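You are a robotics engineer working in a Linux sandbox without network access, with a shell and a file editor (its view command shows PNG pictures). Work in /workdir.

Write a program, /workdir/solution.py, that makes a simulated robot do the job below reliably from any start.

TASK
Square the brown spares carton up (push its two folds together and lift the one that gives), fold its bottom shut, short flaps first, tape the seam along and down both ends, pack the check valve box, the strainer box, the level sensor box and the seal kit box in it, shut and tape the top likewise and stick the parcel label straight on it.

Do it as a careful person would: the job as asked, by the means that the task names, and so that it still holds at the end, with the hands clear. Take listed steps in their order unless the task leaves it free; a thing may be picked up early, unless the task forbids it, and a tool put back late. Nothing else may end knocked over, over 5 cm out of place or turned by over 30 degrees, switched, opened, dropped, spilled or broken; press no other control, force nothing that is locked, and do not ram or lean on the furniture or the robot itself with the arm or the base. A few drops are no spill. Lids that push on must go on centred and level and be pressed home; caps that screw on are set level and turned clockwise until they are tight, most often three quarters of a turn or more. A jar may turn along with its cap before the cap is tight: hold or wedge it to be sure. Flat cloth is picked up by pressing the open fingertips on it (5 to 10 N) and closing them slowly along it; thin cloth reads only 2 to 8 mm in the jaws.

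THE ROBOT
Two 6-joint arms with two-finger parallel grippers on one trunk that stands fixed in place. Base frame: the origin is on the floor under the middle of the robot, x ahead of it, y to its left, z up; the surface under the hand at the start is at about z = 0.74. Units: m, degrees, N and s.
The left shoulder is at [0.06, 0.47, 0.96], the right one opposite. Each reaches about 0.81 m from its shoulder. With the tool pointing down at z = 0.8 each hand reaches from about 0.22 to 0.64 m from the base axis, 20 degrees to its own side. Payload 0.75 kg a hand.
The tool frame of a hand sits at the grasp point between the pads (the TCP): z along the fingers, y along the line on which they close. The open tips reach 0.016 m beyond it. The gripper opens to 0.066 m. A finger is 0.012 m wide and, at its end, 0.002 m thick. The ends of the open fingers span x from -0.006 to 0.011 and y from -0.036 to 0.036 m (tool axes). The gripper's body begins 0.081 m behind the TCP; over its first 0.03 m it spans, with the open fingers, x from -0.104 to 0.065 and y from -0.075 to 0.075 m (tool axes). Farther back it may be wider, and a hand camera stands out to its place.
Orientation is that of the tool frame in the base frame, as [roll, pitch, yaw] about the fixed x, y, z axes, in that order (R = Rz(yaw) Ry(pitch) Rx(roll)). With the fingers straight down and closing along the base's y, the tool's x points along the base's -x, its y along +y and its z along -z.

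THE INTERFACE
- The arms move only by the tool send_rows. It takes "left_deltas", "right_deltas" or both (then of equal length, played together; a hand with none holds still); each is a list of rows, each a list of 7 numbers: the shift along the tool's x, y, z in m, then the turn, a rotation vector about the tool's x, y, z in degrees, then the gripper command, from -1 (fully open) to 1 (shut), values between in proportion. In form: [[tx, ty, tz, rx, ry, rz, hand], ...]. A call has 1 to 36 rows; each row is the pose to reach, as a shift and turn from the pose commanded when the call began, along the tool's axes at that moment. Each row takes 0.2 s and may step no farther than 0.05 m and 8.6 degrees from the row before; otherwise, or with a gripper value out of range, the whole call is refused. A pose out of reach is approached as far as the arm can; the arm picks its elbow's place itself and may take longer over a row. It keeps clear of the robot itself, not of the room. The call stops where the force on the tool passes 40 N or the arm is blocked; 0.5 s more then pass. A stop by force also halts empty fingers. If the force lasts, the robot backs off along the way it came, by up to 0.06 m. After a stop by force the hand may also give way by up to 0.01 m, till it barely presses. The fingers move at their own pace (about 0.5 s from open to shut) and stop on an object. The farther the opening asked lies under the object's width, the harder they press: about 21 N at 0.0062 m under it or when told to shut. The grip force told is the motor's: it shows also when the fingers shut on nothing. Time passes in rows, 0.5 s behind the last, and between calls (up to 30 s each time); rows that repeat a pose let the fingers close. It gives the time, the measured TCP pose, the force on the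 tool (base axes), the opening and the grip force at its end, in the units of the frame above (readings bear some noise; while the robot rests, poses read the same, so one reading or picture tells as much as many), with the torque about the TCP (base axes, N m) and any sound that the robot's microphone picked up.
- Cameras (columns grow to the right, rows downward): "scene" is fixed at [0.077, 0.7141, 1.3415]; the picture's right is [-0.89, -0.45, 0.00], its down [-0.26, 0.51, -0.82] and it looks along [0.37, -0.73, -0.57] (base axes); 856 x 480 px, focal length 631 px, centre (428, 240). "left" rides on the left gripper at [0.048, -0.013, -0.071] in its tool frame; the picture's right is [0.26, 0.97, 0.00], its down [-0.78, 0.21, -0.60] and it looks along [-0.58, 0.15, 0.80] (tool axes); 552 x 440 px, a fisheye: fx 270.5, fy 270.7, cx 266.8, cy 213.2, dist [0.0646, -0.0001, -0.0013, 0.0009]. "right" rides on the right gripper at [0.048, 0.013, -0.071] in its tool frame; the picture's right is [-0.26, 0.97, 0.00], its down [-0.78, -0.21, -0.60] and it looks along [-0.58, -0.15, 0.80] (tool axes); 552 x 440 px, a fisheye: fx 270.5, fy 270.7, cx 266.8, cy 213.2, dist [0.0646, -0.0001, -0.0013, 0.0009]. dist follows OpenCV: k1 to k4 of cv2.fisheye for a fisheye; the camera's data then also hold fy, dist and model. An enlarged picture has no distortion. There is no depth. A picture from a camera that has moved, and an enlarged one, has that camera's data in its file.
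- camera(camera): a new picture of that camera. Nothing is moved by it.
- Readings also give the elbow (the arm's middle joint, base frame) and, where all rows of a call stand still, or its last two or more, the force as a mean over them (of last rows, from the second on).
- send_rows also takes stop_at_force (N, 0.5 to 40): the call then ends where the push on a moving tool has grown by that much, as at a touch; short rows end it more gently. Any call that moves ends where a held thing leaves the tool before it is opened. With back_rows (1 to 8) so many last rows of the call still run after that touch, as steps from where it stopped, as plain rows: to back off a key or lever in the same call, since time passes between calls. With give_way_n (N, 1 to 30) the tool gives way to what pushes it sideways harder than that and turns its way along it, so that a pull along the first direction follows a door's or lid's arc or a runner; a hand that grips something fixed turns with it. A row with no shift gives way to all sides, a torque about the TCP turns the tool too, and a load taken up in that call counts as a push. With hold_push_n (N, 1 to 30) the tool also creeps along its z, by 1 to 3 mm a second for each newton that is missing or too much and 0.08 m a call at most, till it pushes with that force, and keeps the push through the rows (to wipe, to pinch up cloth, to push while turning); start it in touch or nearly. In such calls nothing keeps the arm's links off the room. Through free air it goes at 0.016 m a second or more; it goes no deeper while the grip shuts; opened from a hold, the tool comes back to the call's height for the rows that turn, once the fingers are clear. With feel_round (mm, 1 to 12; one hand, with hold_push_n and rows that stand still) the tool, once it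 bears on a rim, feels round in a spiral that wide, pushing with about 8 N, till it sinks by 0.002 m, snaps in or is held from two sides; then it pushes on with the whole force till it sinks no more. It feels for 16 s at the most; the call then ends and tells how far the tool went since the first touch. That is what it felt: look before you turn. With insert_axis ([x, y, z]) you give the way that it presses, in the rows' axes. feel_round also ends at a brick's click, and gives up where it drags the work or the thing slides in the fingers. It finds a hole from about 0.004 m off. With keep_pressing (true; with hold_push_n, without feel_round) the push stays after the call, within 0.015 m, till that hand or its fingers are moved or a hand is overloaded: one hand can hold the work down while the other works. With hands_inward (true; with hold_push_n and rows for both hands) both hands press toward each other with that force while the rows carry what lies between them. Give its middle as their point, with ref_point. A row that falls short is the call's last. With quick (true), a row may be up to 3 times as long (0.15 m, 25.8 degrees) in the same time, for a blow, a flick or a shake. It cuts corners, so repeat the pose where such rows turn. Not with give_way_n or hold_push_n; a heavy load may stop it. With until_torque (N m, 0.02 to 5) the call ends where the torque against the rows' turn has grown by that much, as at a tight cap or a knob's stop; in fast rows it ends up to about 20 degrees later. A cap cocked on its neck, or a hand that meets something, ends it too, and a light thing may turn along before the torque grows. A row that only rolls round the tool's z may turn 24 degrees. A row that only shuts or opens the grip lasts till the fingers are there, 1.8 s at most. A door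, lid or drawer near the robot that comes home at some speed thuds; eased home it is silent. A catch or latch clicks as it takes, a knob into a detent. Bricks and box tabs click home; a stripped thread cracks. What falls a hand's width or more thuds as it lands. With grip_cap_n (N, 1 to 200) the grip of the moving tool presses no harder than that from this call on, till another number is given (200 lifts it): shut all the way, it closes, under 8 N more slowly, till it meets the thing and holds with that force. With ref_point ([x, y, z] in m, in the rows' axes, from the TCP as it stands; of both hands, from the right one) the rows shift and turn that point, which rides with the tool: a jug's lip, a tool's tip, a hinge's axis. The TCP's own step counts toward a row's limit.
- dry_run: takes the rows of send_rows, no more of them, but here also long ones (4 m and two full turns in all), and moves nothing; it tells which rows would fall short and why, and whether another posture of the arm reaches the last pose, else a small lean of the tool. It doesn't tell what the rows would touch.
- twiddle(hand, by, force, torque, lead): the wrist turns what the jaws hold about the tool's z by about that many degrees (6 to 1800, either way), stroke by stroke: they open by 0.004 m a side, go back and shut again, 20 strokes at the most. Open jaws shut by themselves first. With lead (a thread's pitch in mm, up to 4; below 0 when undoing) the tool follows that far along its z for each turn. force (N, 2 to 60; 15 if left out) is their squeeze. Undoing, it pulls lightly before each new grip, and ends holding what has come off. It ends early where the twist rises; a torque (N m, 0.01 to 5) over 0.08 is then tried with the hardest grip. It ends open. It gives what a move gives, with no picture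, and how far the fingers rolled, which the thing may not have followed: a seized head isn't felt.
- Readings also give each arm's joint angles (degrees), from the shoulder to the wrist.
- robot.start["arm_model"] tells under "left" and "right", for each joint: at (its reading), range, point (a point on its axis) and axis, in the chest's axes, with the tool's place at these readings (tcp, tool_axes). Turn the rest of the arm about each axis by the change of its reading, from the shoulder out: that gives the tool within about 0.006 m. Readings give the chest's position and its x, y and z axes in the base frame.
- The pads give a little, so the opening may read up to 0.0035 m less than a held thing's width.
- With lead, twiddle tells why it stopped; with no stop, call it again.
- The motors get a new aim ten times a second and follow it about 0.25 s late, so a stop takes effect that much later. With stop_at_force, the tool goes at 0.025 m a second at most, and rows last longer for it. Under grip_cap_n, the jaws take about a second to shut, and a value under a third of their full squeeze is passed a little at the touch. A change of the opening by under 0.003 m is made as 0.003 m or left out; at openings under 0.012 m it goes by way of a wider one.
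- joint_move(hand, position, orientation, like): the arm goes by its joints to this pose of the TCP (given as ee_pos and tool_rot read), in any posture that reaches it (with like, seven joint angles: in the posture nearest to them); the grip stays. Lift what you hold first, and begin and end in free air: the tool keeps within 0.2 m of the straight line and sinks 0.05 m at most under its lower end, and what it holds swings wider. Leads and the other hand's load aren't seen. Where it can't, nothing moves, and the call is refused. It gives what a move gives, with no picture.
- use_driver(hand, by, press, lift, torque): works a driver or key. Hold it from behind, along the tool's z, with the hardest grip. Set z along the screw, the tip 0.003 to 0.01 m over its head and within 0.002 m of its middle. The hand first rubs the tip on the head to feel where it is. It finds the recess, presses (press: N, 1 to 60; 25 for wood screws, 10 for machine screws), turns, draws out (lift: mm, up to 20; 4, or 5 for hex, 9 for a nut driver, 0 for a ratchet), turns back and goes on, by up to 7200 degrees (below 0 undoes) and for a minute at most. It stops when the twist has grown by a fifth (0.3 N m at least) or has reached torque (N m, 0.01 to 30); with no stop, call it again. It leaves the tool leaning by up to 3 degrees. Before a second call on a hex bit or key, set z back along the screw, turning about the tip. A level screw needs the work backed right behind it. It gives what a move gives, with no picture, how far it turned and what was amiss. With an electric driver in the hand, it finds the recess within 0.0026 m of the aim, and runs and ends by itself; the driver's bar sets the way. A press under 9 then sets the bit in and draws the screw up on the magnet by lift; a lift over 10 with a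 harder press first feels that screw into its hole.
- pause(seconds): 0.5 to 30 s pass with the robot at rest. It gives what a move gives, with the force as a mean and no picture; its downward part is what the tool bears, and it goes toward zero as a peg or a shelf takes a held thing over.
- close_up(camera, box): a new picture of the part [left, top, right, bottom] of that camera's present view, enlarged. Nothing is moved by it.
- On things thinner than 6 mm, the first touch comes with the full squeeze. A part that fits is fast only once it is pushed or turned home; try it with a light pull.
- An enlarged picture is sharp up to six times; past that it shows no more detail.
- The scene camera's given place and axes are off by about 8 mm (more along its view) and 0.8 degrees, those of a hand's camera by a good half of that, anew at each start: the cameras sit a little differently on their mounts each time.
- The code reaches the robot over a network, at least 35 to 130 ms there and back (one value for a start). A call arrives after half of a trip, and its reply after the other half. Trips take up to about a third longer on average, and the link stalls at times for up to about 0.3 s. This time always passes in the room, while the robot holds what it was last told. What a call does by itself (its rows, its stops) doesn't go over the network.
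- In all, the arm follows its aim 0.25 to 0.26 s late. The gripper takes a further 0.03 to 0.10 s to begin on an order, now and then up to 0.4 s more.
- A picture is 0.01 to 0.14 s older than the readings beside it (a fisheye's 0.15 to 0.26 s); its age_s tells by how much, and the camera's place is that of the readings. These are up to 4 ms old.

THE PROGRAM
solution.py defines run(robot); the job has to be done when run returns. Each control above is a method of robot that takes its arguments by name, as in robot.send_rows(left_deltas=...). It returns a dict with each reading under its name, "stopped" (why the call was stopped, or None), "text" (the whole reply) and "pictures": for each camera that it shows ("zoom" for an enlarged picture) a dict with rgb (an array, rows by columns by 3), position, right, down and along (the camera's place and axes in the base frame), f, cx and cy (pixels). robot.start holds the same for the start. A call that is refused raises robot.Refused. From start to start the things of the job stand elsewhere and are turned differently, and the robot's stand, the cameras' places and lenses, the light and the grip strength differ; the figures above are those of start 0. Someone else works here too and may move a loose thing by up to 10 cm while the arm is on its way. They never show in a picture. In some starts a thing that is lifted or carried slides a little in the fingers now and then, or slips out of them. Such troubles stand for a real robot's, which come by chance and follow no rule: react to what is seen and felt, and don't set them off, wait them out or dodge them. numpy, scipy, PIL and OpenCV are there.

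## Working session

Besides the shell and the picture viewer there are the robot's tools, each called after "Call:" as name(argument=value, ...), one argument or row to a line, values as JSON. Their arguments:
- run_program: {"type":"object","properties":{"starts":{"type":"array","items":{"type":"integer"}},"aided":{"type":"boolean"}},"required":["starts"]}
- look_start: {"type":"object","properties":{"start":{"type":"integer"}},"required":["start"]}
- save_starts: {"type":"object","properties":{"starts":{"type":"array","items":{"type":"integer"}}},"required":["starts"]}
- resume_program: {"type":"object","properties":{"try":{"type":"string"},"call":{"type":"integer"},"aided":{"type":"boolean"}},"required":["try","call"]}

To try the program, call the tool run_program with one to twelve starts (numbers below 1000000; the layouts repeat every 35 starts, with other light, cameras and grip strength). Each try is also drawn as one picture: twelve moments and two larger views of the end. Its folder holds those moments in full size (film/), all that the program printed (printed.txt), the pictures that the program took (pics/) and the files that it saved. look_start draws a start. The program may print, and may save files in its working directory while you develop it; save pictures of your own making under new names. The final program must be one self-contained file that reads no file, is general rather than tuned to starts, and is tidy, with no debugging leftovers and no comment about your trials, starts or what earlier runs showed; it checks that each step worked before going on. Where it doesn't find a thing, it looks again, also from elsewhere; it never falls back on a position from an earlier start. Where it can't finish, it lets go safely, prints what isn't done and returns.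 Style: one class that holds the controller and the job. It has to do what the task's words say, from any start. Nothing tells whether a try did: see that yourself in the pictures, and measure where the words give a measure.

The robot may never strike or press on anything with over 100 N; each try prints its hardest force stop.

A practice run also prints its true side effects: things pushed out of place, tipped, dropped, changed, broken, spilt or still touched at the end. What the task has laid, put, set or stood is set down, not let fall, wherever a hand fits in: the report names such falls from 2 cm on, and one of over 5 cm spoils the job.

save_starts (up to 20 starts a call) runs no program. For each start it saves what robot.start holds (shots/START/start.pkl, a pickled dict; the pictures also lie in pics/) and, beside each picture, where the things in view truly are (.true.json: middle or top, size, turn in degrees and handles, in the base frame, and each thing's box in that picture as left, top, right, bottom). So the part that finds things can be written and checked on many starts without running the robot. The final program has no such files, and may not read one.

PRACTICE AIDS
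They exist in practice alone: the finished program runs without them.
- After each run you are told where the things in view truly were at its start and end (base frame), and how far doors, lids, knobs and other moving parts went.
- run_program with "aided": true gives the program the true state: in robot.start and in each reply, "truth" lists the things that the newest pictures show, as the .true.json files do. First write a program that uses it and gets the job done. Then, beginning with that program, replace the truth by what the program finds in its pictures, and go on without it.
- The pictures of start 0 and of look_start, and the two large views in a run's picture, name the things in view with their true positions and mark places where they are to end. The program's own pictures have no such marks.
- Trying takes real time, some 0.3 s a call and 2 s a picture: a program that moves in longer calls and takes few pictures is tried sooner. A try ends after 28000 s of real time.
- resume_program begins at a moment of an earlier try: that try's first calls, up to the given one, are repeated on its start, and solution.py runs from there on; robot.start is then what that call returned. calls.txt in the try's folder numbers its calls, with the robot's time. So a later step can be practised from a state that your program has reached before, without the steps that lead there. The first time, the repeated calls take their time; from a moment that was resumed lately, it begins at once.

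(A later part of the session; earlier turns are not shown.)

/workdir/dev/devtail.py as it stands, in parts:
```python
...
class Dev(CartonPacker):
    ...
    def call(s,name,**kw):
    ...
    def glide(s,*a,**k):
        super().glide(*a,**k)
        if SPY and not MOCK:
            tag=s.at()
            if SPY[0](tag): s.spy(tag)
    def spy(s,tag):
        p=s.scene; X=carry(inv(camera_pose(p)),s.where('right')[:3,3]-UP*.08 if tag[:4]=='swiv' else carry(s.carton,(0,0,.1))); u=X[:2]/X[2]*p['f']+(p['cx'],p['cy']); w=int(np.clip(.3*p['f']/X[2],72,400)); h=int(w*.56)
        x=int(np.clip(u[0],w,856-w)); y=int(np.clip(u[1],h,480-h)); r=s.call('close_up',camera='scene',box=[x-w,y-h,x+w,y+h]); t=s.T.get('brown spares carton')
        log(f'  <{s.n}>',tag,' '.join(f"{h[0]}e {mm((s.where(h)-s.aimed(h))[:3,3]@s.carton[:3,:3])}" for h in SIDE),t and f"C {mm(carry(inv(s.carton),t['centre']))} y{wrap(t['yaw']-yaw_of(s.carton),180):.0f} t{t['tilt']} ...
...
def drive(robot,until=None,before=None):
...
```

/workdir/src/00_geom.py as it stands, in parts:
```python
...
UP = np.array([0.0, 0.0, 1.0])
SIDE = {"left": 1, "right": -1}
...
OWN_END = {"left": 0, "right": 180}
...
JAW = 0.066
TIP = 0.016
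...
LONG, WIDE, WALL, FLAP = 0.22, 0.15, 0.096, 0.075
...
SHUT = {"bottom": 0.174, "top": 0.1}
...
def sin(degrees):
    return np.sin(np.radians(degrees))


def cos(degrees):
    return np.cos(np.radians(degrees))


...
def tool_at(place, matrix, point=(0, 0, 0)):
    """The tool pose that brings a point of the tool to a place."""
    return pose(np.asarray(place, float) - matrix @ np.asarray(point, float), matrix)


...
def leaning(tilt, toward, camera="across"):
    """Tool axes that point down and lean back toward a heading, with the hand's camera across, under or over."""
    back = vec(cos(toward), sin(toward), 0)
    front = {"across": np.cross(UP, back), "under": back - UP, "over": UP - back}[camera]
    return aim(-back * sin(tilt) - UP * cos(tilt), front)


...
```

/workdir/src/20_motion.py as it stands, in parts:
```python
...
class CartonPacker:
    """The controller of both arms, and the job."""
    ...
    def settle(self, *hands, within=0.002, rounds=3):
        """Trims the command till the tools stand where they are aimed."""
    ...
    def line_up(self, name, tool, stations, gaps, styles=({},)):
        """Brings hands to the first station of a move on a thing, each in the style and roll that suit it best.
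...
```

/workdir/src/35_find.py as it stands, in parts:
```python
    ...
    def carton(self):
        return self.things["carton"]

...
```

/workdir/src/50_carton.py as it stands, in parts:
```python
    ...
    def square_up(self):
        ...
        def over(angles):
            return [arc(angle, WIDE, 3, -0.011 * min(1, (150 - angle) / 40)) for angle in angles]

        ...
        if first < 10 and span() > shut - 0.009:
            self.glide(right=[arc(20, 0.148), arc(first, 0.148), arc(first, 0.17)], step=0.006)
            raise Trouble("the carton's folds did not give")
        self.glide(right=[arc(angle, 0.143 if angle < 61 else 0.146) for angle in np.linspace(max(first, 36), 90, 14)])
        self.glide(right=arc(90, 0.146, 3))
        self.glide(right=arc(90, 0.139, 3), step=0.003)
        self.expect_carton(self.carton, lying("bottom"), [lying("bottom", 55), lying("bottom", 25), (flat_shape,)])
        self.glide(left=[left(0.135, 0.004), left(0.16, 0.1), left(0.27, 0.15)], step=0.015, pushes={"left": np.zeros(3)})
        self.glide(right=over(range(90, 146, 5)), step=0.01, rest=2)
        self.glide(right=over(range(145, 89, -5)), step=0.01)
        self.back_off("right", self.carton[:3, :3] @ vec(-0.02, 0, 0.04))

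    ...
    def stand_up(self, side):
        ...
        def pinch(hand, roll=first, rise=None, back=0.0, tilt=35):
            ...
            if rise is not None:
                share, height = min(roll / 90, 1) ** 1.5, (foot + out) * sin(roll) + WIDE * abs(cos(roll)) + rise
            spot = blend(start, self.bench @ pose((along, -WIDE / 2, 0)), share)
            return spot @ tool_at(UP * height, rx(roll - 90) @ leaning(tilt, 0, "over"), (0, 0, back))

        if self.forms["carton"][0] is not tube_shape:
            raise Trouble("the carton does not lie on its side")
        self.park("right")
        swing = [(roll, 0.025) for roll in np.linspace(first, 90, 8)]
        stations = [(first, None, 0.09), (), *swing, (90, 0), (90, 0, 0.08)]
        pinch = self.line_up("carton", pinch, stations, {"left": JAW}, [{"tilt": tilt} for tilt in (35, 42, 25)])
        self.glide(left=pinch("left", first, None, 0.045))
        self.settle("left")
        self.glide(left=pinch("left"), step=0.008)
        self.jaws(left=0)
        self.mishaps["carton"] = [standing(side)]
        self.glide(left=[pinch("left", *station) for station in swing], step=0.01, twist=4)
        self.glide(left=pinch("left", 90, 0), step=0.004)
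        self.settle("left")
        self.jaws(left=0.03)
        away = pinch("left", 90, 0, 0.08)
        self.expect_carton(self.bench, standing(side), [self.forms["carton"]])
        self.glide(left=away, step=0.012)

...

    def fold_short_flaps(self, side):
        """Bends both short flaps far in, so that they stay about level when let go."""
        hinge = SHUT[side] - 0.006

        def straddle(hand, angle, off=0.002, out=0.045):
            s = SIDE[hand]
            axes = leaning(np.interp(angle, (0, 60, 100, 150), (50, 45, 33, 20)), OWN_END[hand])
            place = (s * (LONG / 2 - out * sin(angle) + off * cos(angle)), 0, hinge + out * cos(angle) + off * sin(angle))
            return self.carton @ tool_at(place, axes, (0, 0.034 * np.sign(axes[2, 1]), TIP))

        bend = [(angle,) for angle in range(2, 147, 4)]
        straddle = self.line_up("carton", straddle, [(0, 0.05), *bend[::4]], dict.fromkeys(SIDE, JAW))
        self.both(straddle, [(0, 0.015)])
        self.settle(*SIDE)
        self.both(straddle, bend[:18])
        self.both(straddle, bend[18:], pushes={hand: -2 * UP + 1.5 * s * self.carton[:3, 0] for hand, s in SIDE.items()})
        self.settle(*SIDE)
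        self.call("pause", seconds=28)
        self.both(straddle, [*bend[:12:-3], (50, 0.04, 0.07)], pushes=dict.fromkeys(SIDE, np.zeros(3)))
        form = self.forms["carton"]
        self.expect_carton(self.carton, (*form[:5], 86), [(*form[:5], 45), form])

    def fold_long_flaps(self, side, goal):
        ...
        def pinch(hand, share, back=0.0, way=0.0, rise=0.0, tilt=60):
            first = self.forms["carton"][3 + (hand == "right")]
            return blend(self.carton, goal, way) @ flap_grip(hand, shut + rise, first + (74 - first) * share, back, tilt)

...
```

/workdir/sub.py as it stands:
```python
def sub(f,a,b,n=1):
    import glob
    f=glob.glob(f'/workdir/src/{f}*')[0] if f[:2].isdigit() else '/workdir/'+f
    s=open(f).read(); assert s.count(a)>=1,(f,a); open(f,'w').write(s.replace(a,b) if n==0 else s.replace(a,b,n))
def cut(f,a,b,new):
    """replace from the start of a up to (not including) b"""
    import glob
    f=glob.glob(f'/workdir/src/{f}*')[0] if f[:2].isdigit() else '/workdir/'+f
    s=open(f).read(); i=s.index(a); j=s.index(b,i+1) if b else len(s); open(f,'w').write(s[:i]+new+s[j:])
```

Call:
resume_program(
  try="058_start27",
  call=126,
  aided=true,
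)

```text
start 27: the program ran to its end; ended at 258 s after 22 calls; force stops 0; side effects: pk carton left bottom is still touched; pk carton right bottom is still touched; picture: runs/061_start27/film.png
truly, at the start (base frame, m): brown spares carton middle [0.449, -0.117, 0.742], turned -105.0 degrees; check valve box middle [0.296, 0.051, 0.757], turned 126.0 degrees; brown spares carton inside top [0.408, -0.105, 0.818], turned -105.0 degrees; strainer box middle [0.328, 0.285, 0.76], turned -150.0 degrees; level sensor box middle [0.49, 0.291, 0.755], turned 99.0 degrees; seal kit box middle [0.397, 0.208, 0.754], turned 167.0 degrees; parcel label middle [0.517, 0.115, 0.815], turned -89.0 degrees; label feeder middle [0.543, 0.116, 0.777], turned -89.0 degrees; brown spares carton left bottom flap middle [0.378, -0.061, 0.748], turned to 0.0 degrees (shut 90.0, open 0.0); brown spares carton front bottom flap middle [0.365, -0.094, 0.742], turned to 0.0 degrees (shut 90.0, open 0.0); brown spares carton back bottom flap middle [0.326, -0.238, 0.751], turned to 0.0 degrees (shut 90.0, open 0.0); brown spares carton left wall middle [0.458, -0.083, 0.748], turned to 2.0 degrees (shut 90.0, open 0.0); brown spares carton right bottom flap middle [0.32, -0.273, 0.744], turned to -0.0 degrees (shut 90.0, open 0.0); brown spares carton back wall middle [0.409, -0.261, 0.751], turned to 178.0 degrees (shut 90.0, open 0.0); brown spares carton right wall middle [0.4, -0.295, 0.744], turned to 2.0 degrees (shut 90.0, open 0.0); brown spares carton left top flap middle [0.537, -0.105, 0.748], turned to 0.0 degrees (shut 90.0, open 0.0)
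truly, at the end (base frame, m): brown spares carton middle [0.243, -0.073, 0.864], turned -73.0 degrees; check valve box middle [0.528, 0.417, 0.757], turned -177.0 degrees; strainer box middle [0.328, 0.285, 0.76], turned -150.0 degrees; level sensor box middle [0.49, 0.291, 0.755], turned 99.0 degrees; seal kit box middle [0.397, 0.208, 0.754], turned 167.0 degrees; parcel label middle [0.517, 0.115, 0.815], turned -89.0 degrees; brown spares carton left bottom flap middle [0.287, 0.039, 0.946], turned to 5.6 degrees (shut 90.0, open 0.0); brown spares carton right bottom flap middle [0.351, -0.167, 0.946], turned to 5.7 degrees (shut 90.0, open 0.0); brown spares carton left wall middle [0.287, 0.043, 0.864], turned to 79.5 degrees (shut 90.0, open 0.0); brown spares carton right wall middle [0.352, -0.171, 0.864], turned to 79.5 degrees (shut 90.0, open 0.0); brown spares carton front bottom flap middle [0.243, -0.073, 0.95], turned to 0.7 degrees (shut 90.0, open 0.0); brown spares carton left top flap middle [0.287, 0.042, 0.782], turned to 1.2 degrees (shut 90.0, open 0.0); brown spares carton back bottom flap middle [0.395, -0.055, 0.95], turned to 1.4 degrees (shut 90.0, open 0.0); brown spares carton right top flap middle [0.351, -0.171, 0.782], turned to -0.0 degrees (shut 90.0, open 0.0); brown spares carton front top flap middle [0.244, -0.073, 0.778], turned to 1.1 degrees (shut 90.0, open 0.0); brown spares carton back top flap middle [0.396, -0.055, 0.778], turned to -0.9 degrees (shut 90.0, open 0.0)
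truly, parts that move: brown spares carton left bottom flap turns from 90 (shut) to 0 (open) degrees: 0 at the start, 0 to 5.6 on the way, 5.6 at the end; brown spares carton front bottom flap turns from 90 (shut) to 0 (open) degrees: 0 at the start, 0 to 0.7 on the way, 0.7 at the end; brown spares carton back bottom flap turns from 90 (shut) to 0 (open) degrees: 0 at the start, 0 to 1.4 on the way, 1.4 at the end; brown spares carton left wall turns from 90 (shut) to 0 (open) degrees: 2 at the start, 2 to 83.1 on the way, 79.5 at the end; brown spares carton right bottom flap turns from 90 (shut) to 0 (open) degrees: -0 at the start, -0 to 5.8 on the way, 5.7 at the end; brown spares carton back wall turns from 90 (shut) to 0 (open) degrees: 178 at the start, 96.9 to 178 on the way, 100.5 at the end; brown spares carton right wall turns from 90 (shut) to 0 (open) degrees: 2 at the start, 2 to 83.1 on the way, 79.5 at the end; brown spares carton left top flap turns from 90 (shut) to 0 (open) degrees: 0 at the start, 0 to 1.2 on the way, 1.2 at the end
```

```bash
cd /workdir; cut -c1-700 runs/061_start27/log.txt; ./pm 061_start27 4 0.6 133 134 135 136 143 144 145 146 147 148
```

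```text
 [130] carto clo 74 mv -0,-1,1 err 2,2,1,0 form [6, 1, -2, 1] w83 B1/1/0/0 T././1/-0
roll [[[-0.0, 0.64, -0.77], [1.0, 0.0, -0.0], [0.0, -0.77, -0.64]], [[0.0, 0.64, 0.77], [1.0, 0.0, -0.0], [-0.0, 0.77, -0.64]]]
136 before [(' left bottom flap', 0.3, None), (' right bottom flap', 0.1, None), (' left wall', 83.1, None), (' right wall', 83.1, None), (' front bottom flap', 0.7, None), (' back bottom flap', 1.4, None), (' back wall', 96.9, None)]
  <138> a0 le 1,-1,0 re -1,2,-1 C 5,75,123 y-0 t90 w83 B1/1/2/1 T././1/-0  
  <140> a4 le 1,-0,-1 re -2,1,-1 C 3,74,123 y1 t90 w83 B1/1/4/5 T././1/-0  
  <142> a7 le 1,0,-0 re -2,0,-2 C 0,70,123 y7 t90 w80 B1/1/6/6 T././1/-0  
146 at [(' left bottom flap', 5.6, None), (' right bottom flap', 5.7, None), (' left wall', 79.6, None), (' right wall', 79.6, None), (' front bottom flap', 0.7, None), (' back bottom flap', 1.4, None), (' back wall', 100.4, None)]
```

View /workdir/tmp/m.png

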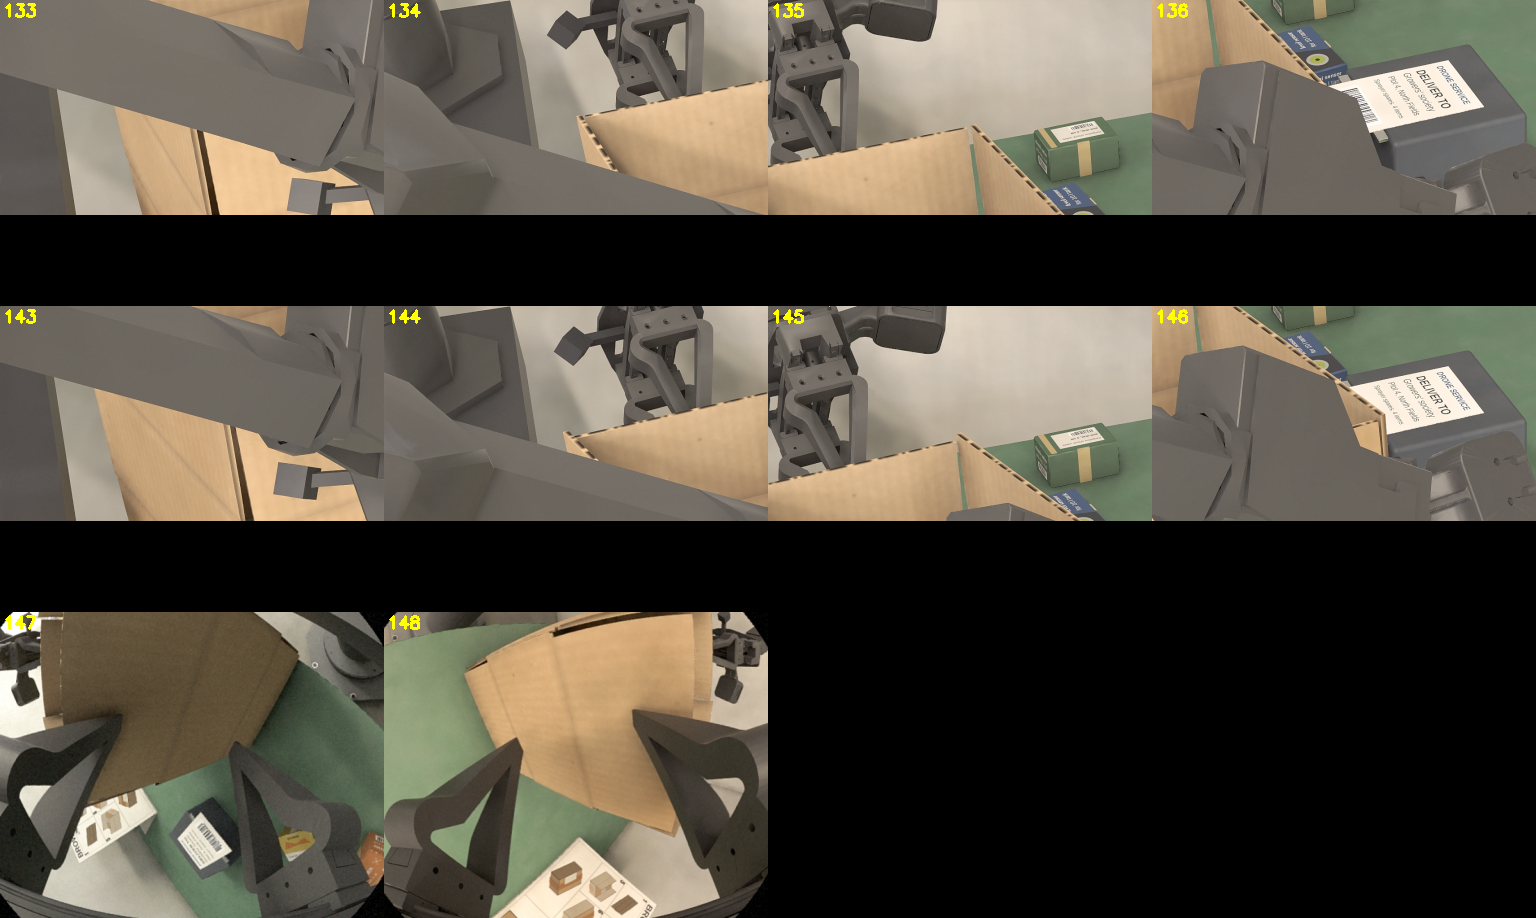

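```bash
cd /workdir; cp -r src old/src_0650; cat > tmp/e13.py <<'E'
from sub import *
cut('50','    def fold_short_flaps(self, side):','        self.both(straddle, bend[18:]','''    def fold_short_flaps(self, side):
        """Bends both short flaps far in, so that they stay about level when let go.

        Only the pads have grip, and an open tube shears between fingers that slide: so the lower finger of each
        hand pushes first, and the upper one takes over once its pad faces the flap.
        """
        hinge = SHUT[side] - 0.006

        def straddle(hand, angle, off=0.002, out=0.045, finger=1):
            axes = leaning(np.interp(angle * finger, (60, 100, 150), (45, 33, 20)), OWN_END[hand])
            x, z = LONG / 2 - out * sin(angle) + off * cos(angle), hinge + out * cos(angle) + off * sin(angle)
            return self.carton @ tool_at((SIDE[hand] * x, 0, z), axes, (0, finger * 0.034 * np.sign(axes[2, 1]), TIP))

        crease = [(angle, 0.002, 0.052, -1) for angle in range(0, 85, 4)]
        bend = [(angle,) for angle in range(26, 147, 4)]
        stations = [(0, 0.075, 0.06, -1), *crease[::7], *bend[::5]]
        straddle = self.line_up("carton", straddle, stations, dict.fromkeys(SIDE, JAW))
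        self.both(straddle, [(0, 0.015, 0.052, -1)])
        self.settle(*SIDE)
        self.both(straddle, crease)
        self.both(straddle, [*crease[:8:-3], (26, 0.03, 0.06, -1), (26, 0.02), *bend[:12]])
''')
sub('50','self.both(straddle, bend[18:], pushes','self.both(straddle, bend[12:], pushes')
sub('50','[*bend[:12:-3], (50, 0.04, 0.07)]','[*bend[:6:-3], (50, 0.04, 0.07)]')
sub('50','''        self.glide(right=over(range(90, 146, 5)), step=0.01, rest=2)
''','''        self.glide(right=over(range(90, 146, 5)), step=0.01, rest=2)
        self.call("pause", seconds=8)
''')
sub('50','''        self.glide(left=pinch("left", 90, 0), step=0.004)
        self.settle("left")
''','''        self.glide(left=pinch("left", 90, 0.003), step=0.004, rest=2)
''')
sub('50','swing = [(roll, 0.025) for','swing = [(roll, 0.03) for')
E
PYTHONPATH=. python3 tmp/e13.py; sed -n '/def fold_short/,/def fold_long/p' src/50_carton.py; cat > dev/z6.py <<'E'
def both(c,tool,stations,**k):
    old=partial(CartonPacker.both,c)
    if len(stations)<10 or k: return old(tool,stations,**k)
    for i in range(0,len(stations),4):
        old(tool,stations[i:i+4],**k); c.spy(f'a{stations[min(i+3,len(stations)-1)]}')
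Dev.both=both
def run(robot): drive(robot,'shortsb')
E
./mk dev/z6.py 058_start27 stand
```

```text
    def fold_short_flaps(self, side):
        """Bends both short flaps far in, so that they stay about level when let go.

        Only the pads have grip, and an open tube shears between fingers that slide: so the lower finger of each
        hand pushes first, and the upper one takes over once its pad faces the flap.
        """
        hinge = SHUT[side] - 0.006

        def straddle(hand, angle, off=0.002, out=0.045, finger=1):
            axes = leaning(np.interp(angle * finger, (60, 100, 150), (45, 33, 20)), OWN_END[hand])
            x, z = LONG / 2 - out * sin(angle) + off * cos(angle), hinge + out * cos(angle) + off * sin(angle)
            return self.carton @ tool_at((SIDE[hand] * x, 0, z), axes, (0, finger * 0.034 * np.sign(axes[2, 1]), TIP))

        crease = [(angle, 0.002, 0.052, -1) for angle in range(0, 85, 4)]
        bend = [(angle,) for angle in range(26, 147, 4)]
        stations = [(0, 0.075, 0.06, -1), *crease[::7], *bend[::5]]
        straddle = self.line_up("carton", straddle, stations, dict.fromkeys(SIDE, JAW))
        self.both(straddle, [(0, 0.015, 0.052, -1)])
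        self.settle(*SIDE)
        self.both(straddle, crease)
        self.both(straddle, [*crease[:8:-3], (26, 0.03, 0.06, -1), (26, 0.02), *bend[:12]])
        self.both(straddle, bend[12:], pushes={hand: -2 * UP + 1.5 * s * self.carton[:3, 0] for hand, s in SIDE.items()})
        self.settle(*SIDE)
        self.call("pause", seconds=28)
        self.both(straddle, [*bend[:6:-3], (50, 0.04, 0.07)], pushes=dict.fromkeys(SIDE, np.zeros(3)))
        form = self.forms["carton"]
        self.expect_carton(self.carton, (*form[:5], 86), [(*form[:5], 45), form])

    def fold_long_flaps(self, side, goal):
resume call 126
```

Call:
resume_program(
  try="058_start27",
  call=126,
  aided=true,
)

```text
start 27: the program ran to its end; ended at 378 s after 72 calls; force stops 0; side effects: none; picture: runs/062_start27/film.png
truly, at the start (base frame, m): brown spares carton middle [0.449, -0.117, 0.742], turned -105.0 degrees; check valve box middle [0.296, 0.051, 0.757], turned 126.0 degrees; brown spares carton inside top [0.408, -0.105, 0.818], turned -105.0 degrees; strainer box middle [0.328, 0.285, 0.76], turned -150.0 degrees; level sensor box middle [0.49, 0.291, 0.755], turned 99.0 degrees; seal kit box middle [0.397, 0.208, 0.754], turned 167.0 degrees; parcel label middle [0.517, 0.115, 0.815], turned -89.0 degrees; label feeder middle [0.543, 0.116, 0.777], turned -89.0 degrees; brown spares carton left bottom flap middle [0.378, -0.061, 0.748], turned to 0.0 degrees (shut 90.0, open 0.0); brown spares carton front bottom flap middle [0.365, -0.094, 0.742], turned to 0.0 degrees (shut 90.0, open 0.0); brown spares carton back bottom flap middle [0.326, -0.238, 0.751], turned to 0.0 degrees (shut 90.0, open 0.0); brown spares carton left wall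 middle [0.458, -0.083, 0.748], turned to 2.0 degrees (shut 90.0, open 0.0); brown spares carton right bottom flap middle [0.32, -0.273, 0.744], turned to -0.0 degrees (shut 90.0, open 0.0); brown spares carton back wall middle [0.409, -0.261, 0.751], turned to 178.0 degrees (shut 90.0, open 0.0); brown spares carton right wall middle [0.4, -0.295, 0.744], turned to 2.0 degrees (shut 90.0, open 0.0); brown spares carton left top flap middle [0.537, -0.105, 0.748], turned to 0.0 degrees (shut 90.0, open 0.0)
truly, at the end (base frame, m): brown spares carton middle [0.331, -0.118, 0.864], turned -22.0 degrees; check valve box middle [0.528, 0.417, 0.757], turned -177.0 degrees; brown spares carton inside top [0.359, -0.046, 0.906], turned -22.0 degrees; strainer box middle [0.328, 0.285, 0.76], turned -150.0 degrees; level sensor box middle [0.49, 0.291, 0.755], turned 99.0 degrees; seal kit box middle [0.397, 0.208, 0.754], turned 167.0 degrees; parcel label middle [0.517, 0.115, 0.815], turned -89.0 degrees; brown spares carton front bottom flap middle [0.331, -0.118, 0.95], turned to -0.0 degrees (shut 90.0, open 0.0); brown spares carton left bottom flap middle [0.286, -0.027, 0.946], turned to 1.5 degrees (shut 90.0, open 0.0); brown spares carton back bottom flap middle [0.448, -0.018, 0.95], turned to -1.4 degrees (shut 90.0, open 0.0); brown spares carton left wall middle [0.285, -0.026, 0.864], turned to 61.2 degrees (shut 90.0, open 0.0); brown spares carton right bottom flap middle [0.492, -0.109, 0.946], turned to 1.2 degrees (shut 90.0, open 0.0); brown spares carton back wall middle [0.447, -0.018, 0.864], turned to 118.8 degrees (shut 90.0, open 0.0); brown spares carton right wall middle [0.493, -0.11, 0.864], turned to 61.2 degrees (shut 90.0, open 0.0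); brown spares carton left top flap middle [0.286, -0.027, 0.782], turned to 1.2 degrees (shut 90.0, open 0.0); brown spares carton front top flap middle [0.331, -0.118, 0.778], turned to -0.3 degrees (shut 90.0, open 0.0)
truly, parts that move: brown spares carton left bottom flap turns from 90 (shut) to 0 (open) degrees: 0 at the start, 0 to 9.4 on the way, 1.5 at the end; brown spares carton front bottom flap turns from 90 (shut) to 0 (open) degrees: 0 at the start, -1.3 to 0.7 on the way, -0 at the end; brown spares carton back bottom flap turns from 90 (shut) to 0 (open) degrees: 0 at the start, -1.4 to 1.4 on the way, -1.4 at the end; brown spares carton left wall turns from 90 (shut) to 0 (open) degrees: 2 at the start, 2 to 83.1 on the way, 61.2 at the end; brown spares carton right bottom flap turns from 90 (shut) to 0 (open) degrees: -0 at the start, -0 to 8.8 on the way, 1.2 at the end; brown spares carton back wall turns from 90 (shut) to 0 (open) degrees: 178 at the start, 96.9 to 178 on the way, 118.8 at the end; brown spares carton right wall turns from 90 (shut) to 0 (open) degrees: 2 at the start, 2 to 83.1 on the way, 61.2 at the end; brown spares carton left top flap turns from 90 (shut) to 0 (open) degrees: 0 at the start, 0 to 1.2 on the way, 1.2 at the end
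Trouble: the right hand cannot work at [ 0.48  -0.101  0.873].
Trouble: the right hand cannot work at [ 0.494 -0.106  0.875].
Trouble: the right hand cannot work at [ 0.498 -0.108  0.875].
Trouble: the right hand cannot work at [ 0.499 -0.107  0.875].
Trouble: the right hand cannot work at [ 0.499 -0.108  0.873].
```

```bash
cd /workdir; cut -c1-140 runs/062_start27/log.txt
```

```text
 [130] carto clo 79 mv -0,-0,1 err 2,3,2,0 form [6, 1, 2, -1] w83 B1/1/0/0 T1/./1/-0
  <134> a(12, 0.002, 0.052, -1) le 3,-0,-1 re -2,-0,-1 C 2,67,122 y6 t90 w80 B1/1/9/9 T1/./1/-0  
  <136> a(28, 0.002, 0.052, -1) le 2,1,-1 re -1,-0,-1 C 3,61,122 y30 t90 w53 B-1/-1/4/4 T1/./1/-0  
  <138> a(44, 0.002, 0.052, -1) le 3,-0,-1 re -2,-2,-0 C 7,57,122 y36 t90 w42 B-0/-1/3/1 T-0/./1/-0  
  <140> a(60, 0.002, 0.052, -1) le 1,0,1 re 1,-1,1 C -43,29,127 y53 t92 w53 B-0/-1/2/1 T-0/-0/1/.  
  <142> a(76, 0.002, 0.052, -1) le 1,2,-0 re 1,-2,3 C -57,-1,122 y59 t90 w60 B-0/-1/2/1 T-0/0/1/.  
  <144> a(84, 0.002, 0.052, -1) le -1,1,4 re 1,-1,2 C -60,-9,122 y58 t90 w61 B-0/-1/2/1 T-0/0/1/.  
  <146> a(48, 0.002, 0.052, -1) le -0,-0,-3 re 1,0,-2 C -60,-9,122 y58 t90 w61 B-0/-1/2/1 T-0/0/1/.  
  <148> a(26,) le 1,-1,0 re 2,-2,1 C -60,-9,122 y58 t90 w61 B-0/-1/2/1 T-0/./1/-0  
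  <150> a(42,) le 2,0,-0 re 0,-1,0 C -60,-9,122 y58 t90 w61 B-0/-1/2/1 T-0/0/1/.  
  <152> a(58,) le 1,1,-0 re 0,-2,0 C -60,-9,122 y58 t90 w61 B-0/-1/2/1 T-0/0/1/.  
  <154> a(70,) le 1,-0,0 re 0,-1,0 C -60,-9,122 y58 t90 w61 B-0/-1/2/1 T-0/0/1/.  
 [163] carto ins 10/8/8/11/13/10/32/22/13/41/11/17 mv -5,-56,58 err 24,-3,-1,0 form [10, 4, 5, -1] w61 B-0/-1/2/1 T-0/./1/.
 TROUBLE 164 the right hand cannot work at [ 0.48  -0.101  0.873] ['fold_sho1481', 'line_up988', 'close_in1186']
 [170] carto ins 64 mv -15,2,1 err 9,-1,-0,1 form [23, 3, 1, 0] w61 B-0/-1/2/1 T-0/0/1/.
 TROUBLE 171 the right hand cannot work at [ 0.494 -0.106  0.875] ['fold_sho1481', 'line_up988', 'close_in1186']
 [177] carto ins 73 mv -4,0,0 err 5,-1,0,1 form [28, 0, 0, 1] w61 B-0/-1/2/1 T-0/0/1/.
 TROUBLE 178 the right hand cannot work at [ 0.498 -0.108  0.875] ['fold_sho1481', 'line_up988', 'close_in1186']
 [184] carto ins 71 mv -1,0,0 err 4,-1,0,2 form [29, 0, 0, 2] w61 B-0/-1/2/1 T-0/0/1/.
 TROUBLE 185 the right hand cannot work at [ 0.499 -0.107  0.875] ['fold_sho1481', 'line_up988', 'close_in1186']
 [191] carto ins 74 mv -0,-0,-0 err 4,-1,-1,1 form [28, -1, -2, 2] w61 B-0/-1/2/1 T-0/0/1/.
 TROUBLE 192 the right hand cannot work at [ 0.499 -0.108  0.873] ['fold_sho1481', 'line_up988', 'close_in1186']
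 [198] carto ins 74 mv -0,1,-0 err 4,-1,-1,1 form [28, 0, -2, 2] w61 B-0/-1/2/1 T-0/0/1/.
FAILED shortsb RuntimeError('gave up') []
== failed tries 6 call 198 t 377 wall 131
```

```bash
cd /workdir
cat > tmp/e14.py <<'E'
from sub import *
cut('50','    def fold_short_flaps(self, side):','        self.settle(*SIDE)\n        self.call("pause", seconds=28)','''    def fold_short_flaps(self, side):
        """Bends both short flaps far in, so that they stay about level when let go."""
        hinge = SHUT[side] - 0.006

        def straddle(hand, angle, off=0.002):
            axes = leaning(np.interp(angle, (0, 60, 100, 150), (50, 45, 33, 20)), OWN_END[hand])
            out = np.interp(angle, (20, 60), (0.06, 0.045))
            x, z = LONG / 2 - out * sin(angle) + off * cos(angle), hinge + out * cos(angle) + off * sin(angle)
            return self.carton @ tool_at((SIDE[hand] * x, 0, z), axes, (0, 0.034 * np.sign(axes[2, 1]), TIP))

        bend = [(angle,) for angle in range(2, 147, 4)]
        straddle = self.line_up("carton", straddle, [(0, 0.05), *bend[::4]], dict.fromkeys(SIDE, JAW))
        self.both(straddle, [(0, 0.015)])
        self.settle(*SIDE)
        self.both(straddle, bend[:18])
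        self.both(straddle, bend[18:], pushes={hand: -2 * UP + 1.5 * s * self.carton[:3, 0] for hand, s in SIDE.items()})
''')
sub('50','[*bend[:6:-3], (50, 0.04, 0.07)]','[*bend[:12:-3], (40, 0.035)]')
E
PYTHONPATH=. python3 tmp/e14.py; cat src/10_vision.py
```

```text
# ----------------------------------------------------------------- pictures

# The span of each colour's tints, taken against those of the table: (lowest, highest).
PALETTE = {
    "table": ((-0.03, -0.05, -0.2), (0.08, 0.04, 0.12)),
    "card": ((0.42, 0.08, -0.25), (0.49, 0.17, 0.2)),
    "tape": ((0.55, 0.45, -0.25), (0.68, 0.68, 0.12)),
    "blue": ((-0.3, -0.64, -0.25), (-0.1, -0.48, 0.08)),
    "handle": ((-0.3, -0.64, -0.25), (-0.1, -0.48, 0.08)),
    "white": ((0.22, -0.22, 0.14), (0.28, -0.12, 0.4)),
    "dark": ((0.13, -0.3, -0.55), (0.27, -0.12, 0.03)),
    "green": ((-0.03, -0.04, -0.3), (0.08, 0.08, 0.08)),
    "navy": ((0.02, -0.5, -0.35), (0.14, -0.33, 0.1)),
    "cream": ((0.32, 0.08, 0.1), (0.38, 0.18, 0.26)),
    "orange": ((0.58, 0.12, -0.26), (0.78, 0.34, 0.15)),
    "yellow": ((0.33, 0.4, -0.26), (0.42, 0.58, 0.18)),
}
SPANS = np.float32(list(PALETTE.values()))
COLOUR = {name: number for number, name in enumerate(PALETTE)}

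# The outline of a fingertip as the hand's camera sees it, from the face of its pad.
FINGER = np.array([(14.8, 12.8, -12), (9.1, 0.4, 16), (-0.8, 0.3, 16), (-12.8, 3.4, -20)]) / 1000


def camera_pose(picture):
    axes = np.column_stack([picture["right"], picture["down"], picture["along"]])
    return pose(picture["position"], Rotation.from_matrix(axes).as_matrix())


def project(view, points):
    local = carry(inv(view["pose"]), points)
    out = np.hypot(local[..., 0], local[..., 1]) + 1e-12
    angle = np.arctan2(out, local[..., 2])
    scale = angle * np.polyval(view["bend"], angle ** 2) / out
    return local[..., :2] * scale[..., None] * view["focal"] + view["centre"]


def rays(view, pixels):
    flat = (np.asarray(pixels, float) - view["centre"]) / view["focal"]
    angle = out = np.linalg.norm(flat, axis=-1, keepdims=True) + 1e-12
    for _ in range(8):
        angle = out / np.polyval(view["bend"], angle ** 2)
    return np.concatenate([flat * np.sin(angle) / out, np.cos(angle)], -1) @ view["pose"][:3, :3].T


def tints_of(rgb):
    """Red over green, green over blue and brightness of each pixel, all as logarithms."""
    logs = np.log(cv2.GaussianBlur(rgb.astype(np.float32), (0, 0), 0.8) + 6)
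    return logs @ np.float32([[1, 0, 0.1], [-1, 1, 0.1], [0, -1, 0.1]])


def tints_at(view, pixels):
    """The tints at rows of pixels; not a number where the picture does not show the room."""
    return cv2.remap(view["shown"], pixels.astype(np.float32), None, cv2.INTER_LINEAR, borderValue=(np.nan,) * 3)


def likeness(tints, colours):
    span = SPANS[colours]
    off = tints - np.clip(tints, span[..., 0, :], span[..., 1, :])
    return np.exp(-(off ** 2).sum(-1) / 0.01)


def colours_along(parts, eye, directions):
    """The colour of the first part that each ray meets."""
    frames, halves = np.array([part[0] for part in parts]), np.array([part[1] for part in parts])[:, None]
    eyes = np.einsum("mij,mi->mj", frames[:, :3, :3], eye - frames[:, :3, 3])[:, None]
    steps = directions @ frames[:, :3, :3] + 1e-12
    first, last = (-halves - eyes) / steps, (halves - eyes) / steps
    near, far = np.minimum(first, last).max(2), np.maximum(first, last).min(2)
    near[(near > far) | (far < 0)] = np.inf
    return np.array([COLOUR[part[2]] for part in parts])[near.argmin(0)] * np.isfinite(near.min(0))


def between(half, spacing):
    count = round(2 * half / spacing)
    return (np.arange(count) + 0.5) / max(count, 1) * 2 - 1


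def rims(parts, spacing):
    """Points on the parts' edges, as the part's number, the place in it (-1 to 1) and the edge's direction."""
    found = [(number, *np.roll((along, a, b), axis), *frame[:3, axis])
             for number, (frame, half, _) in enumerate(parts) for axis in range(3)
             for along in between(half[axis], spacing) for a in (-1, 1) for b in (-1, 1)]
    found = np.array(found)
    return found[:, 0].astype(int), found[:, 1:4], found[:, 4:]


def points_of(parts, numbers, places):
    frames, halves = np.array([part[0] for part in parts])[numbers], np.array([part[1] for part in parts])[numbers]
    return np.einsum("nij,nj->ni", frames[:, :3, :3], places * halves) + frames[:, :3, 3]


def skin(parts, spacing):
    """Points on the parts' outer faces, with their normals and colours."""
    found = [(number, *np.roll((side, a, b), axis), *frame[:3, axis] * side)
             for number, (frame, half, _) in enumerate(parts) for axis in range(3) for side in (-1, 1)
             for a in between(half[axis - 2], spacing) for b in between(half[axis - 1], spacing)]
    found = np.array(found)
    numbers, normals = found[:, 0].astype(int), found[:, 4:]
    points = points_of(parts, numbers, found[:, 1:4])
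    outer = distances([(inv(frame), half) for frame, half, _ in parts], points + 1e-4 * normals).min(0) > 0
    outer, colours = np.flatnonzero(outer & (normals[:, 2] > -0.9)), np.array([COLOUR[part[2]] for part in parts])[numbers]
    cells = np.round(np.column_stack([points / spacing, normals, colours]))
    outer = outer[np.unique(cells[outer], axis=0, return_index=True)[1]]
    return points[outer], normals[outer], colours[outer]


def crossings(view, points, directions):
    """Where edge points lie in a picture, and the picture's direction across each edge."""
    spots = project(view, points)
    return spots, unit(project(view, points + 0.001 * directions) - spots + 1e-9)[:, ::-1] * (1, -1)


def edges_near(view, spots, across, sides, reach):
    """Looks across each spot for a step between two colours.

    Gives the steps' pixels, which spots were in sight, and at which of them a step was found.
    """
    offsets = np.arange(-reach - 3, reach + 3.1, 0.5)
    line = tints_at(view, spots[:, None] + across[:, None] * offsets[:, None])
    slope = np.linalg.norm(gaussian_filter1d(line, 1.5, axis=1, order=1), axis=2)[:, 6:-6]
    before, after = line[:, :-12], line[:, 12:]
    gate = 1
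    for own, other, colour, beyond in ((before, after, *sides.T[..., None]), (after, before, *sides.T[::-1, :, None])):
        gate = gate * np.where(colour > 0, likeness(own, colour), 1 - 0.9 * likeness(own, beyond))
    score = np.nan_to_num(slope * gate) * np.exp(-0.5 * (offsets[6:-6] / reach) ** 2)
    rows, best = np.arange(len(spots)), np.clip(score.argmax(1), 1, score.shape[1] - 2)
    low, peak, high = (np.nan_to_num(slope[rows, best + step]) for step in (-1, 0, 1))
    offset = offsets[6 + best] + np.clip(0.25 * (high - low) / np.maximum(2 * peak - low - high, 1e-6), -0.7, 0.7)
    return spots + across * offset[:, None], np.isfinite(slope[:, 2 * reach]), score[rows, best] > 0.012


def match_edges(parts, view, reach):
    """Pairs the edges that parts should show with steps in a picture.

    Gives the paired points (part numbers and places), their pixels, the directions across, and how many
    points should have been plain to see.
    """
    eye = view["pose"][:3, 3]
    numbers, places, directions = rims(parts, max(0.004, 0.025 * np.linalg.norm(parts[0][0][:3, 3] - eye)))
    spots, across = crossings(view, points_of(parts, numbers, places), directions)
    seen = np.array([colours_along(parts, eye, rays(view, spots + across * off)) for off in (-3.5, -0.1, 0.1, 3.5)])
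    shown = (seen[0] == seen[1]) & (seen[2] == seen[3]) & (seen[0] != seen[3])
    shown[shown.argmax()] = True
    sides = seen[::3, shown]
    pixels, sighted, found = edges_near(view, spots[shown], across[shown], sides.T, reach)
    found &= sighted
    plain = sighted & (np.abs(SPANS[sides[0]] - SPANS[sides[1]]).max((1, 2)) > 0.12)
    return numbers[shown][found], places[shown][found], pixels[found], across[shown][found], (plain | found).sum()


def edge_misses(parts, view, match):
    numbers, places, pixels, across, _ = match
    return ((project(view, points_of(parts, numbers, places)) - pixels) * across).sum(1)


def finger_outline(opening, side):
    return (FINGER + (0, opening / 2, 0)) * (1, side, 1)


def match_fingers(view, reach):
    """Pairs the fingertips' edges with steps in a picture: points in the tool frame, pixels, directions across."""
    points, directions = [], []
    for side in (-1, 1):
        corners = finger_outline(view["opening"], side)[::side]
        for a, b, count in zip(corners, corners[1:], (6, 3, 6)):
            points += list(np.linspace(a, b, count + 2)[1:-1])
            directions += [unit(b - a)] * count
    points, own = np.array(points), {**view, "pose": view["mount"], "shown": view["tints"]}
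    spots, across = crossings(own, points, np.array(directions))
    pixels, _, found = edges_near(own, spots, across, np.tile((0, COLOUR["dark"]), (len(points), 1)), reach)
    return points[found], pixels[found], across[found]


def placed(frame, parts):
    return [(frame @ own, half, colour) for own, half, colour in parts]


def cover(faces, frame, views, shifts=((0, 0, 0),)):
    """How well the pictures show each of a thing's colours on its faces (0 to 1), for each shift of its frame."""
    points, normals, colours = faces
    points, normals = carry(frame, points) + np.asarray(shifts)[:, None], normals @ frame[:3, :3].T
    groups, gain, sighted, most = colours[:, None] == np.unique(colours), 0, 0, 1e-6
    for view in views:
        facing = np.maximum((unit(view["pose"][:3, 3] - points) * normals).sum(2), 0)
        like = likeness(tints_at(view, project(view, points)), colours)
        gain, sighted = gain + np.nan_to_num(like * facing) @ groups, sighted + (np.isfinite(like) * facing) @ groups
        most = np.maximum(most, facing @ groups)
    shares = np.maximum((gain + 0.05 * most) / (sighted + 0.15 * most), 0.02)
    return np.exp(np.average(np.log(shares), 1, most ** 0.4))


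def search(parts, height, views, area, yaws, step):
    """The likeliest places (x, y, yaw) of a thing; area holds the points of the table to try."""
    tops = area + UP * (TABLE + height + max(frame[2, 3] + half[2] for frame, half, _ in parts))
    area = area[np.any([likeness(tints_at(view, project(view, tops[None]))[0], 0) < 0.5 for view in views], 0)]
    if not len(area):
        return []
    faces = skin(parts, step * 1.3)
    scores = np.array([cover(faces, on_table(0, 0, yaw, height), views, area) for yaw in yaws])
    found = []
    for _ in range(3):
        turned, at = np.unravel_index(scores.argmax(), scores.shape)
        found.append((*area[at, :2], yaws[turned]))
        scores[np.ix_(np.abs(wrap(yaws - yaws[turned])) < 40, np.linalg.norm(area - area[at], axis=1) < 3 * step)] = 0
    return found


def grid(low, high, step):
    return np.array([(x, y, 0) for x in np.arange(low[0], high[0], step) for y in np.arange(low[1], high[1], step)])


def solve(misses, change, scale):
    """Makes the misses (pixels) small, heeding those far beyond the scale little, with as small a change as will do.

    Gives the change, the misses that remain and how uncertain each part of the change still is.
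    """
    miss, prior = misses(change), 6 * np.eye(len(change))
    slope = np.column_stack([misses(change + 1e-3 * step) - miss for step in np.eye(len(change))]) / 1e-3
    for wider in (4, 2, 1, 1):
        weighted = slope.T / (1 + (miss / (scale * wider)) ** 2)
        change = change - np.linalg.solve(weighted @ slope + prior, weighted @ miss + prior @ change)
        miss = misses(change)
    return change, miss, np.sqrt(np.diag(np.linalg.inv(weighted @ slope + prior) @ prior))


def fit(shape, values, leeway, views, reaches=(12, 6, 3)):
    """Adjusts the values of shape(*values) till its edges lie on those in the pictures.

    Gives the values, the share of the edges in sight that were met, and how uncertain each value still is.
    """
    first, leeway = np.asarray(values, float), np.asarray(leeway, float)
    change = np.zeros(len(first))

    def misses(change):
        parts = shape(*first + change * leeway)
        return np.concatenate([edge_misses(parts, view, match) for view, match in zip(views, matches)])

    for reach in reaches:
        matches = [match_edges(shape(*first + change * leeway), view, reach) for view in views]
        change, miss, doubt = solve(misses, change, max(1, reach / 5))
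    return first + change * leeway, (np.abs(miss) < 2).sum() / (sum(match[-1] for match in matches) + 5), doubt * leeway


# ------------------------------------------------- what the things look like

def part(colour, low, high, frame=pose()):
    """A coloured block between two corners that are given in mm."""
    low, high = np.asarray(low) / 1000, np.asarray(high) / 1000
    return frame @ pose((low + high) / 2), (high - low) / 2, colour


def built(form):
    return form[0](*form[1:])


def flat_shape():
    return [part("card", (-108, -123.5, 0.5), (108, 123.5, 3)), part("card", (-258, -123.5, 9.5), (-42, 123.5, 12.5)),
            part("card", (-42, -119, 6), (108, 119, 8)), part("card", (-258, -119, 4), (-108, 119, 6.5)),
            part("card", (-42, -48, 1), (111, 48, 7)), part("card", (-261, -48, 6), (-42, 48, 12.5))]


def tube_shape(angle, foot=HALF_TUBE):
    """The carton lying on its front wall, with its ends raised by an angle. foot is short if the far end is shut."""
    wall = partial(part, "card", (-108, -1000 * foot, 0), (108, 123.5, 3))
    end = partial(part, "card", (-1.5, 4 - 1000 * foot, 0), (1.5, 119, 150))
    return [wall(), wall(pose((-WIDE * cos(angle), 0, WIDE * sin(angle)))),
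            *(end(pose((x, 0, 0.0015), ry(angle - 90))) for x in (-0.1115, 0.1115)),
            *[part("card", (-108, -1000 * foot, 3), (108, 3 - 1000 * foot, 150))] * int(foot < 0.1)]


def lying(side, angle=88):
    """The form of the carton that lies with this side toward the robot."""
    return tube_shape, angle, HALF_TUBE if side == "bottom" else SHUT["top"] - WALL / 2


def standing_shape(shut, shear, near, far, short):
    """The carton on end, with the long and short flaps at its upper end folded in by these angles."""
    parts = []
    for s, angle in ((1, near), (-1, far)):
        side = pose((s * 0.075 * sin(shear), s * 0.075 * cos(shear), shut - 0.002))
        end = pose((s * 0.1115, 0, shut - 0.005), rz(-shear))
        parts += [part("card", (-111, -1.5, 3 - 1000 * shut), (111, 1.5, 0), side),
                  part("card", (-108, -1.5, 0), (108, 1.5, 75), side @ pose(matrix=rx(s * angle))),
                  part("card", (-1.5, -75, 6 - 1000 * shut), (1.5, 75, 0), end),
                  part("card", (-1.5, -71, 0), (1.5, 71, 73), end @ pose(matrix=ry(-s * short)))]
    return parts


def standing(side, near=0, far=0, short=0):
    """The form of the carton that stands with this side up."""
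    return standing_shape, SHUT[side], 0, near, far, short


def box_shape(name, toppled=False):
    half = np.array(BOXES[name]) * 500
    x, y, z = half
    body, *prints = {"check valve": ["green", ("white", -24, -14.5, 20, 14.5), ("cream", 25, -y, 31, y)],
                     "strainer": ["orange"],
                     "level sensor": ["navy", ("dark", -x, -y, -5, y)],
                     "seal kit": ["yellow", ("white", -26, -20.5, 26, -7), ("orange", -17, 2, 17, 9)]}[name]
    frame = pose((0, 0, y / 1000), rx(90)) if toppled else pose((0, 0, z / 1000))
    return [part(body, -half, half, frame)] + [
        part(colour, (a, b, z), (c, d, z + 0.2), frame) for colour, a, b, c, d in prints]


def disc(colour, radius, low, high, frame):
    return [part(colour, (-radius, -radius * 0.2, low), (radius, radius * 0.2, high), frame @ pose(matrix=rz(angle)))
            for angle in np.arange(0, 180, 22.5)]


def gun_shape(up=1):
    hub = pose((0.037, 0.0095 * up, 0))
    return [part("handle", (-153, -9.5, -16), (-34, 9.5, 16), pose((0, -0.017 * up, 0))),
            *disc("tape", 52.5, -24, 24, hub), *disc("blue", 37, 24, 24.5, hub)]


def upturned_gun_shape():
    return gun_shape(-1)


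def label_shape():
    return [part("white", (-57, -38, 0), (57, 38, 0.2))]


def feeder_shape():
    """In the frame of the label on it."""
    return label_shape() + [part("dark", (-84, -59, -75), (22, 59, -2.5))]


def leaflet_shape():
    """Its lower part, and the bare table round its foot, which tells it from the wall."""
    board = pose(matrix=ry(-63))
    return [part("white", (0, -210, -1), (90, 210, 0), board), part("table", (-50, -260, -1), (0, 260, 0)),
            part("table", (0, 210, -1), (90, 260, 0), board), part("table", (0, -260, -1), (90, -210, 0), board)]


# For each thing: its shape, the height of its frame over the table and the step of a search for it.
MODELS = {"carton": (flat_shape, 0, 0.025), "leaflet": (leaflet_shape, 0, 0.025),
          "label": (feeder_shape, LABEL_HEIGHT, 0.018), "gun": (gun_shape, GUN_HEIGHT, 0.014),
          **{name: (partial(box_shape, name), 0, 0.009) for name in BOXES}}
LEAST_MATCH = {**dict.fromkeys(MODELS, 0.33), "gun": 0.38, "strainer": 0.22, "seal kit": 0.2}
FORM_LEEWAY = {tube_shape: (12, 0.0001), standing_shape: (0.0001, 3, 6, 6, 5)}

# The room that things take, where that is not the block round their shape.
BULK = {"gun": [(pose(), (-0.016, -0.063, -0.029), (0.154, 0.063, 0.029)),
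                (pose(), (-0.154, -0.028, -0.017), (-0.016, 0.028, 0.017))],
        "label": [(pose(), (-0.084, -0.059, -0.075), (0.022, 0.059, 0)), (pose(), (0, -0.038, -0.05), (0.057, 0.038, 0.002))],
        "leaflet": [(pose(matrix=ry(-63)), (0, -0.215, -0.05), (0.3, 0.215, 0.002))]}
```

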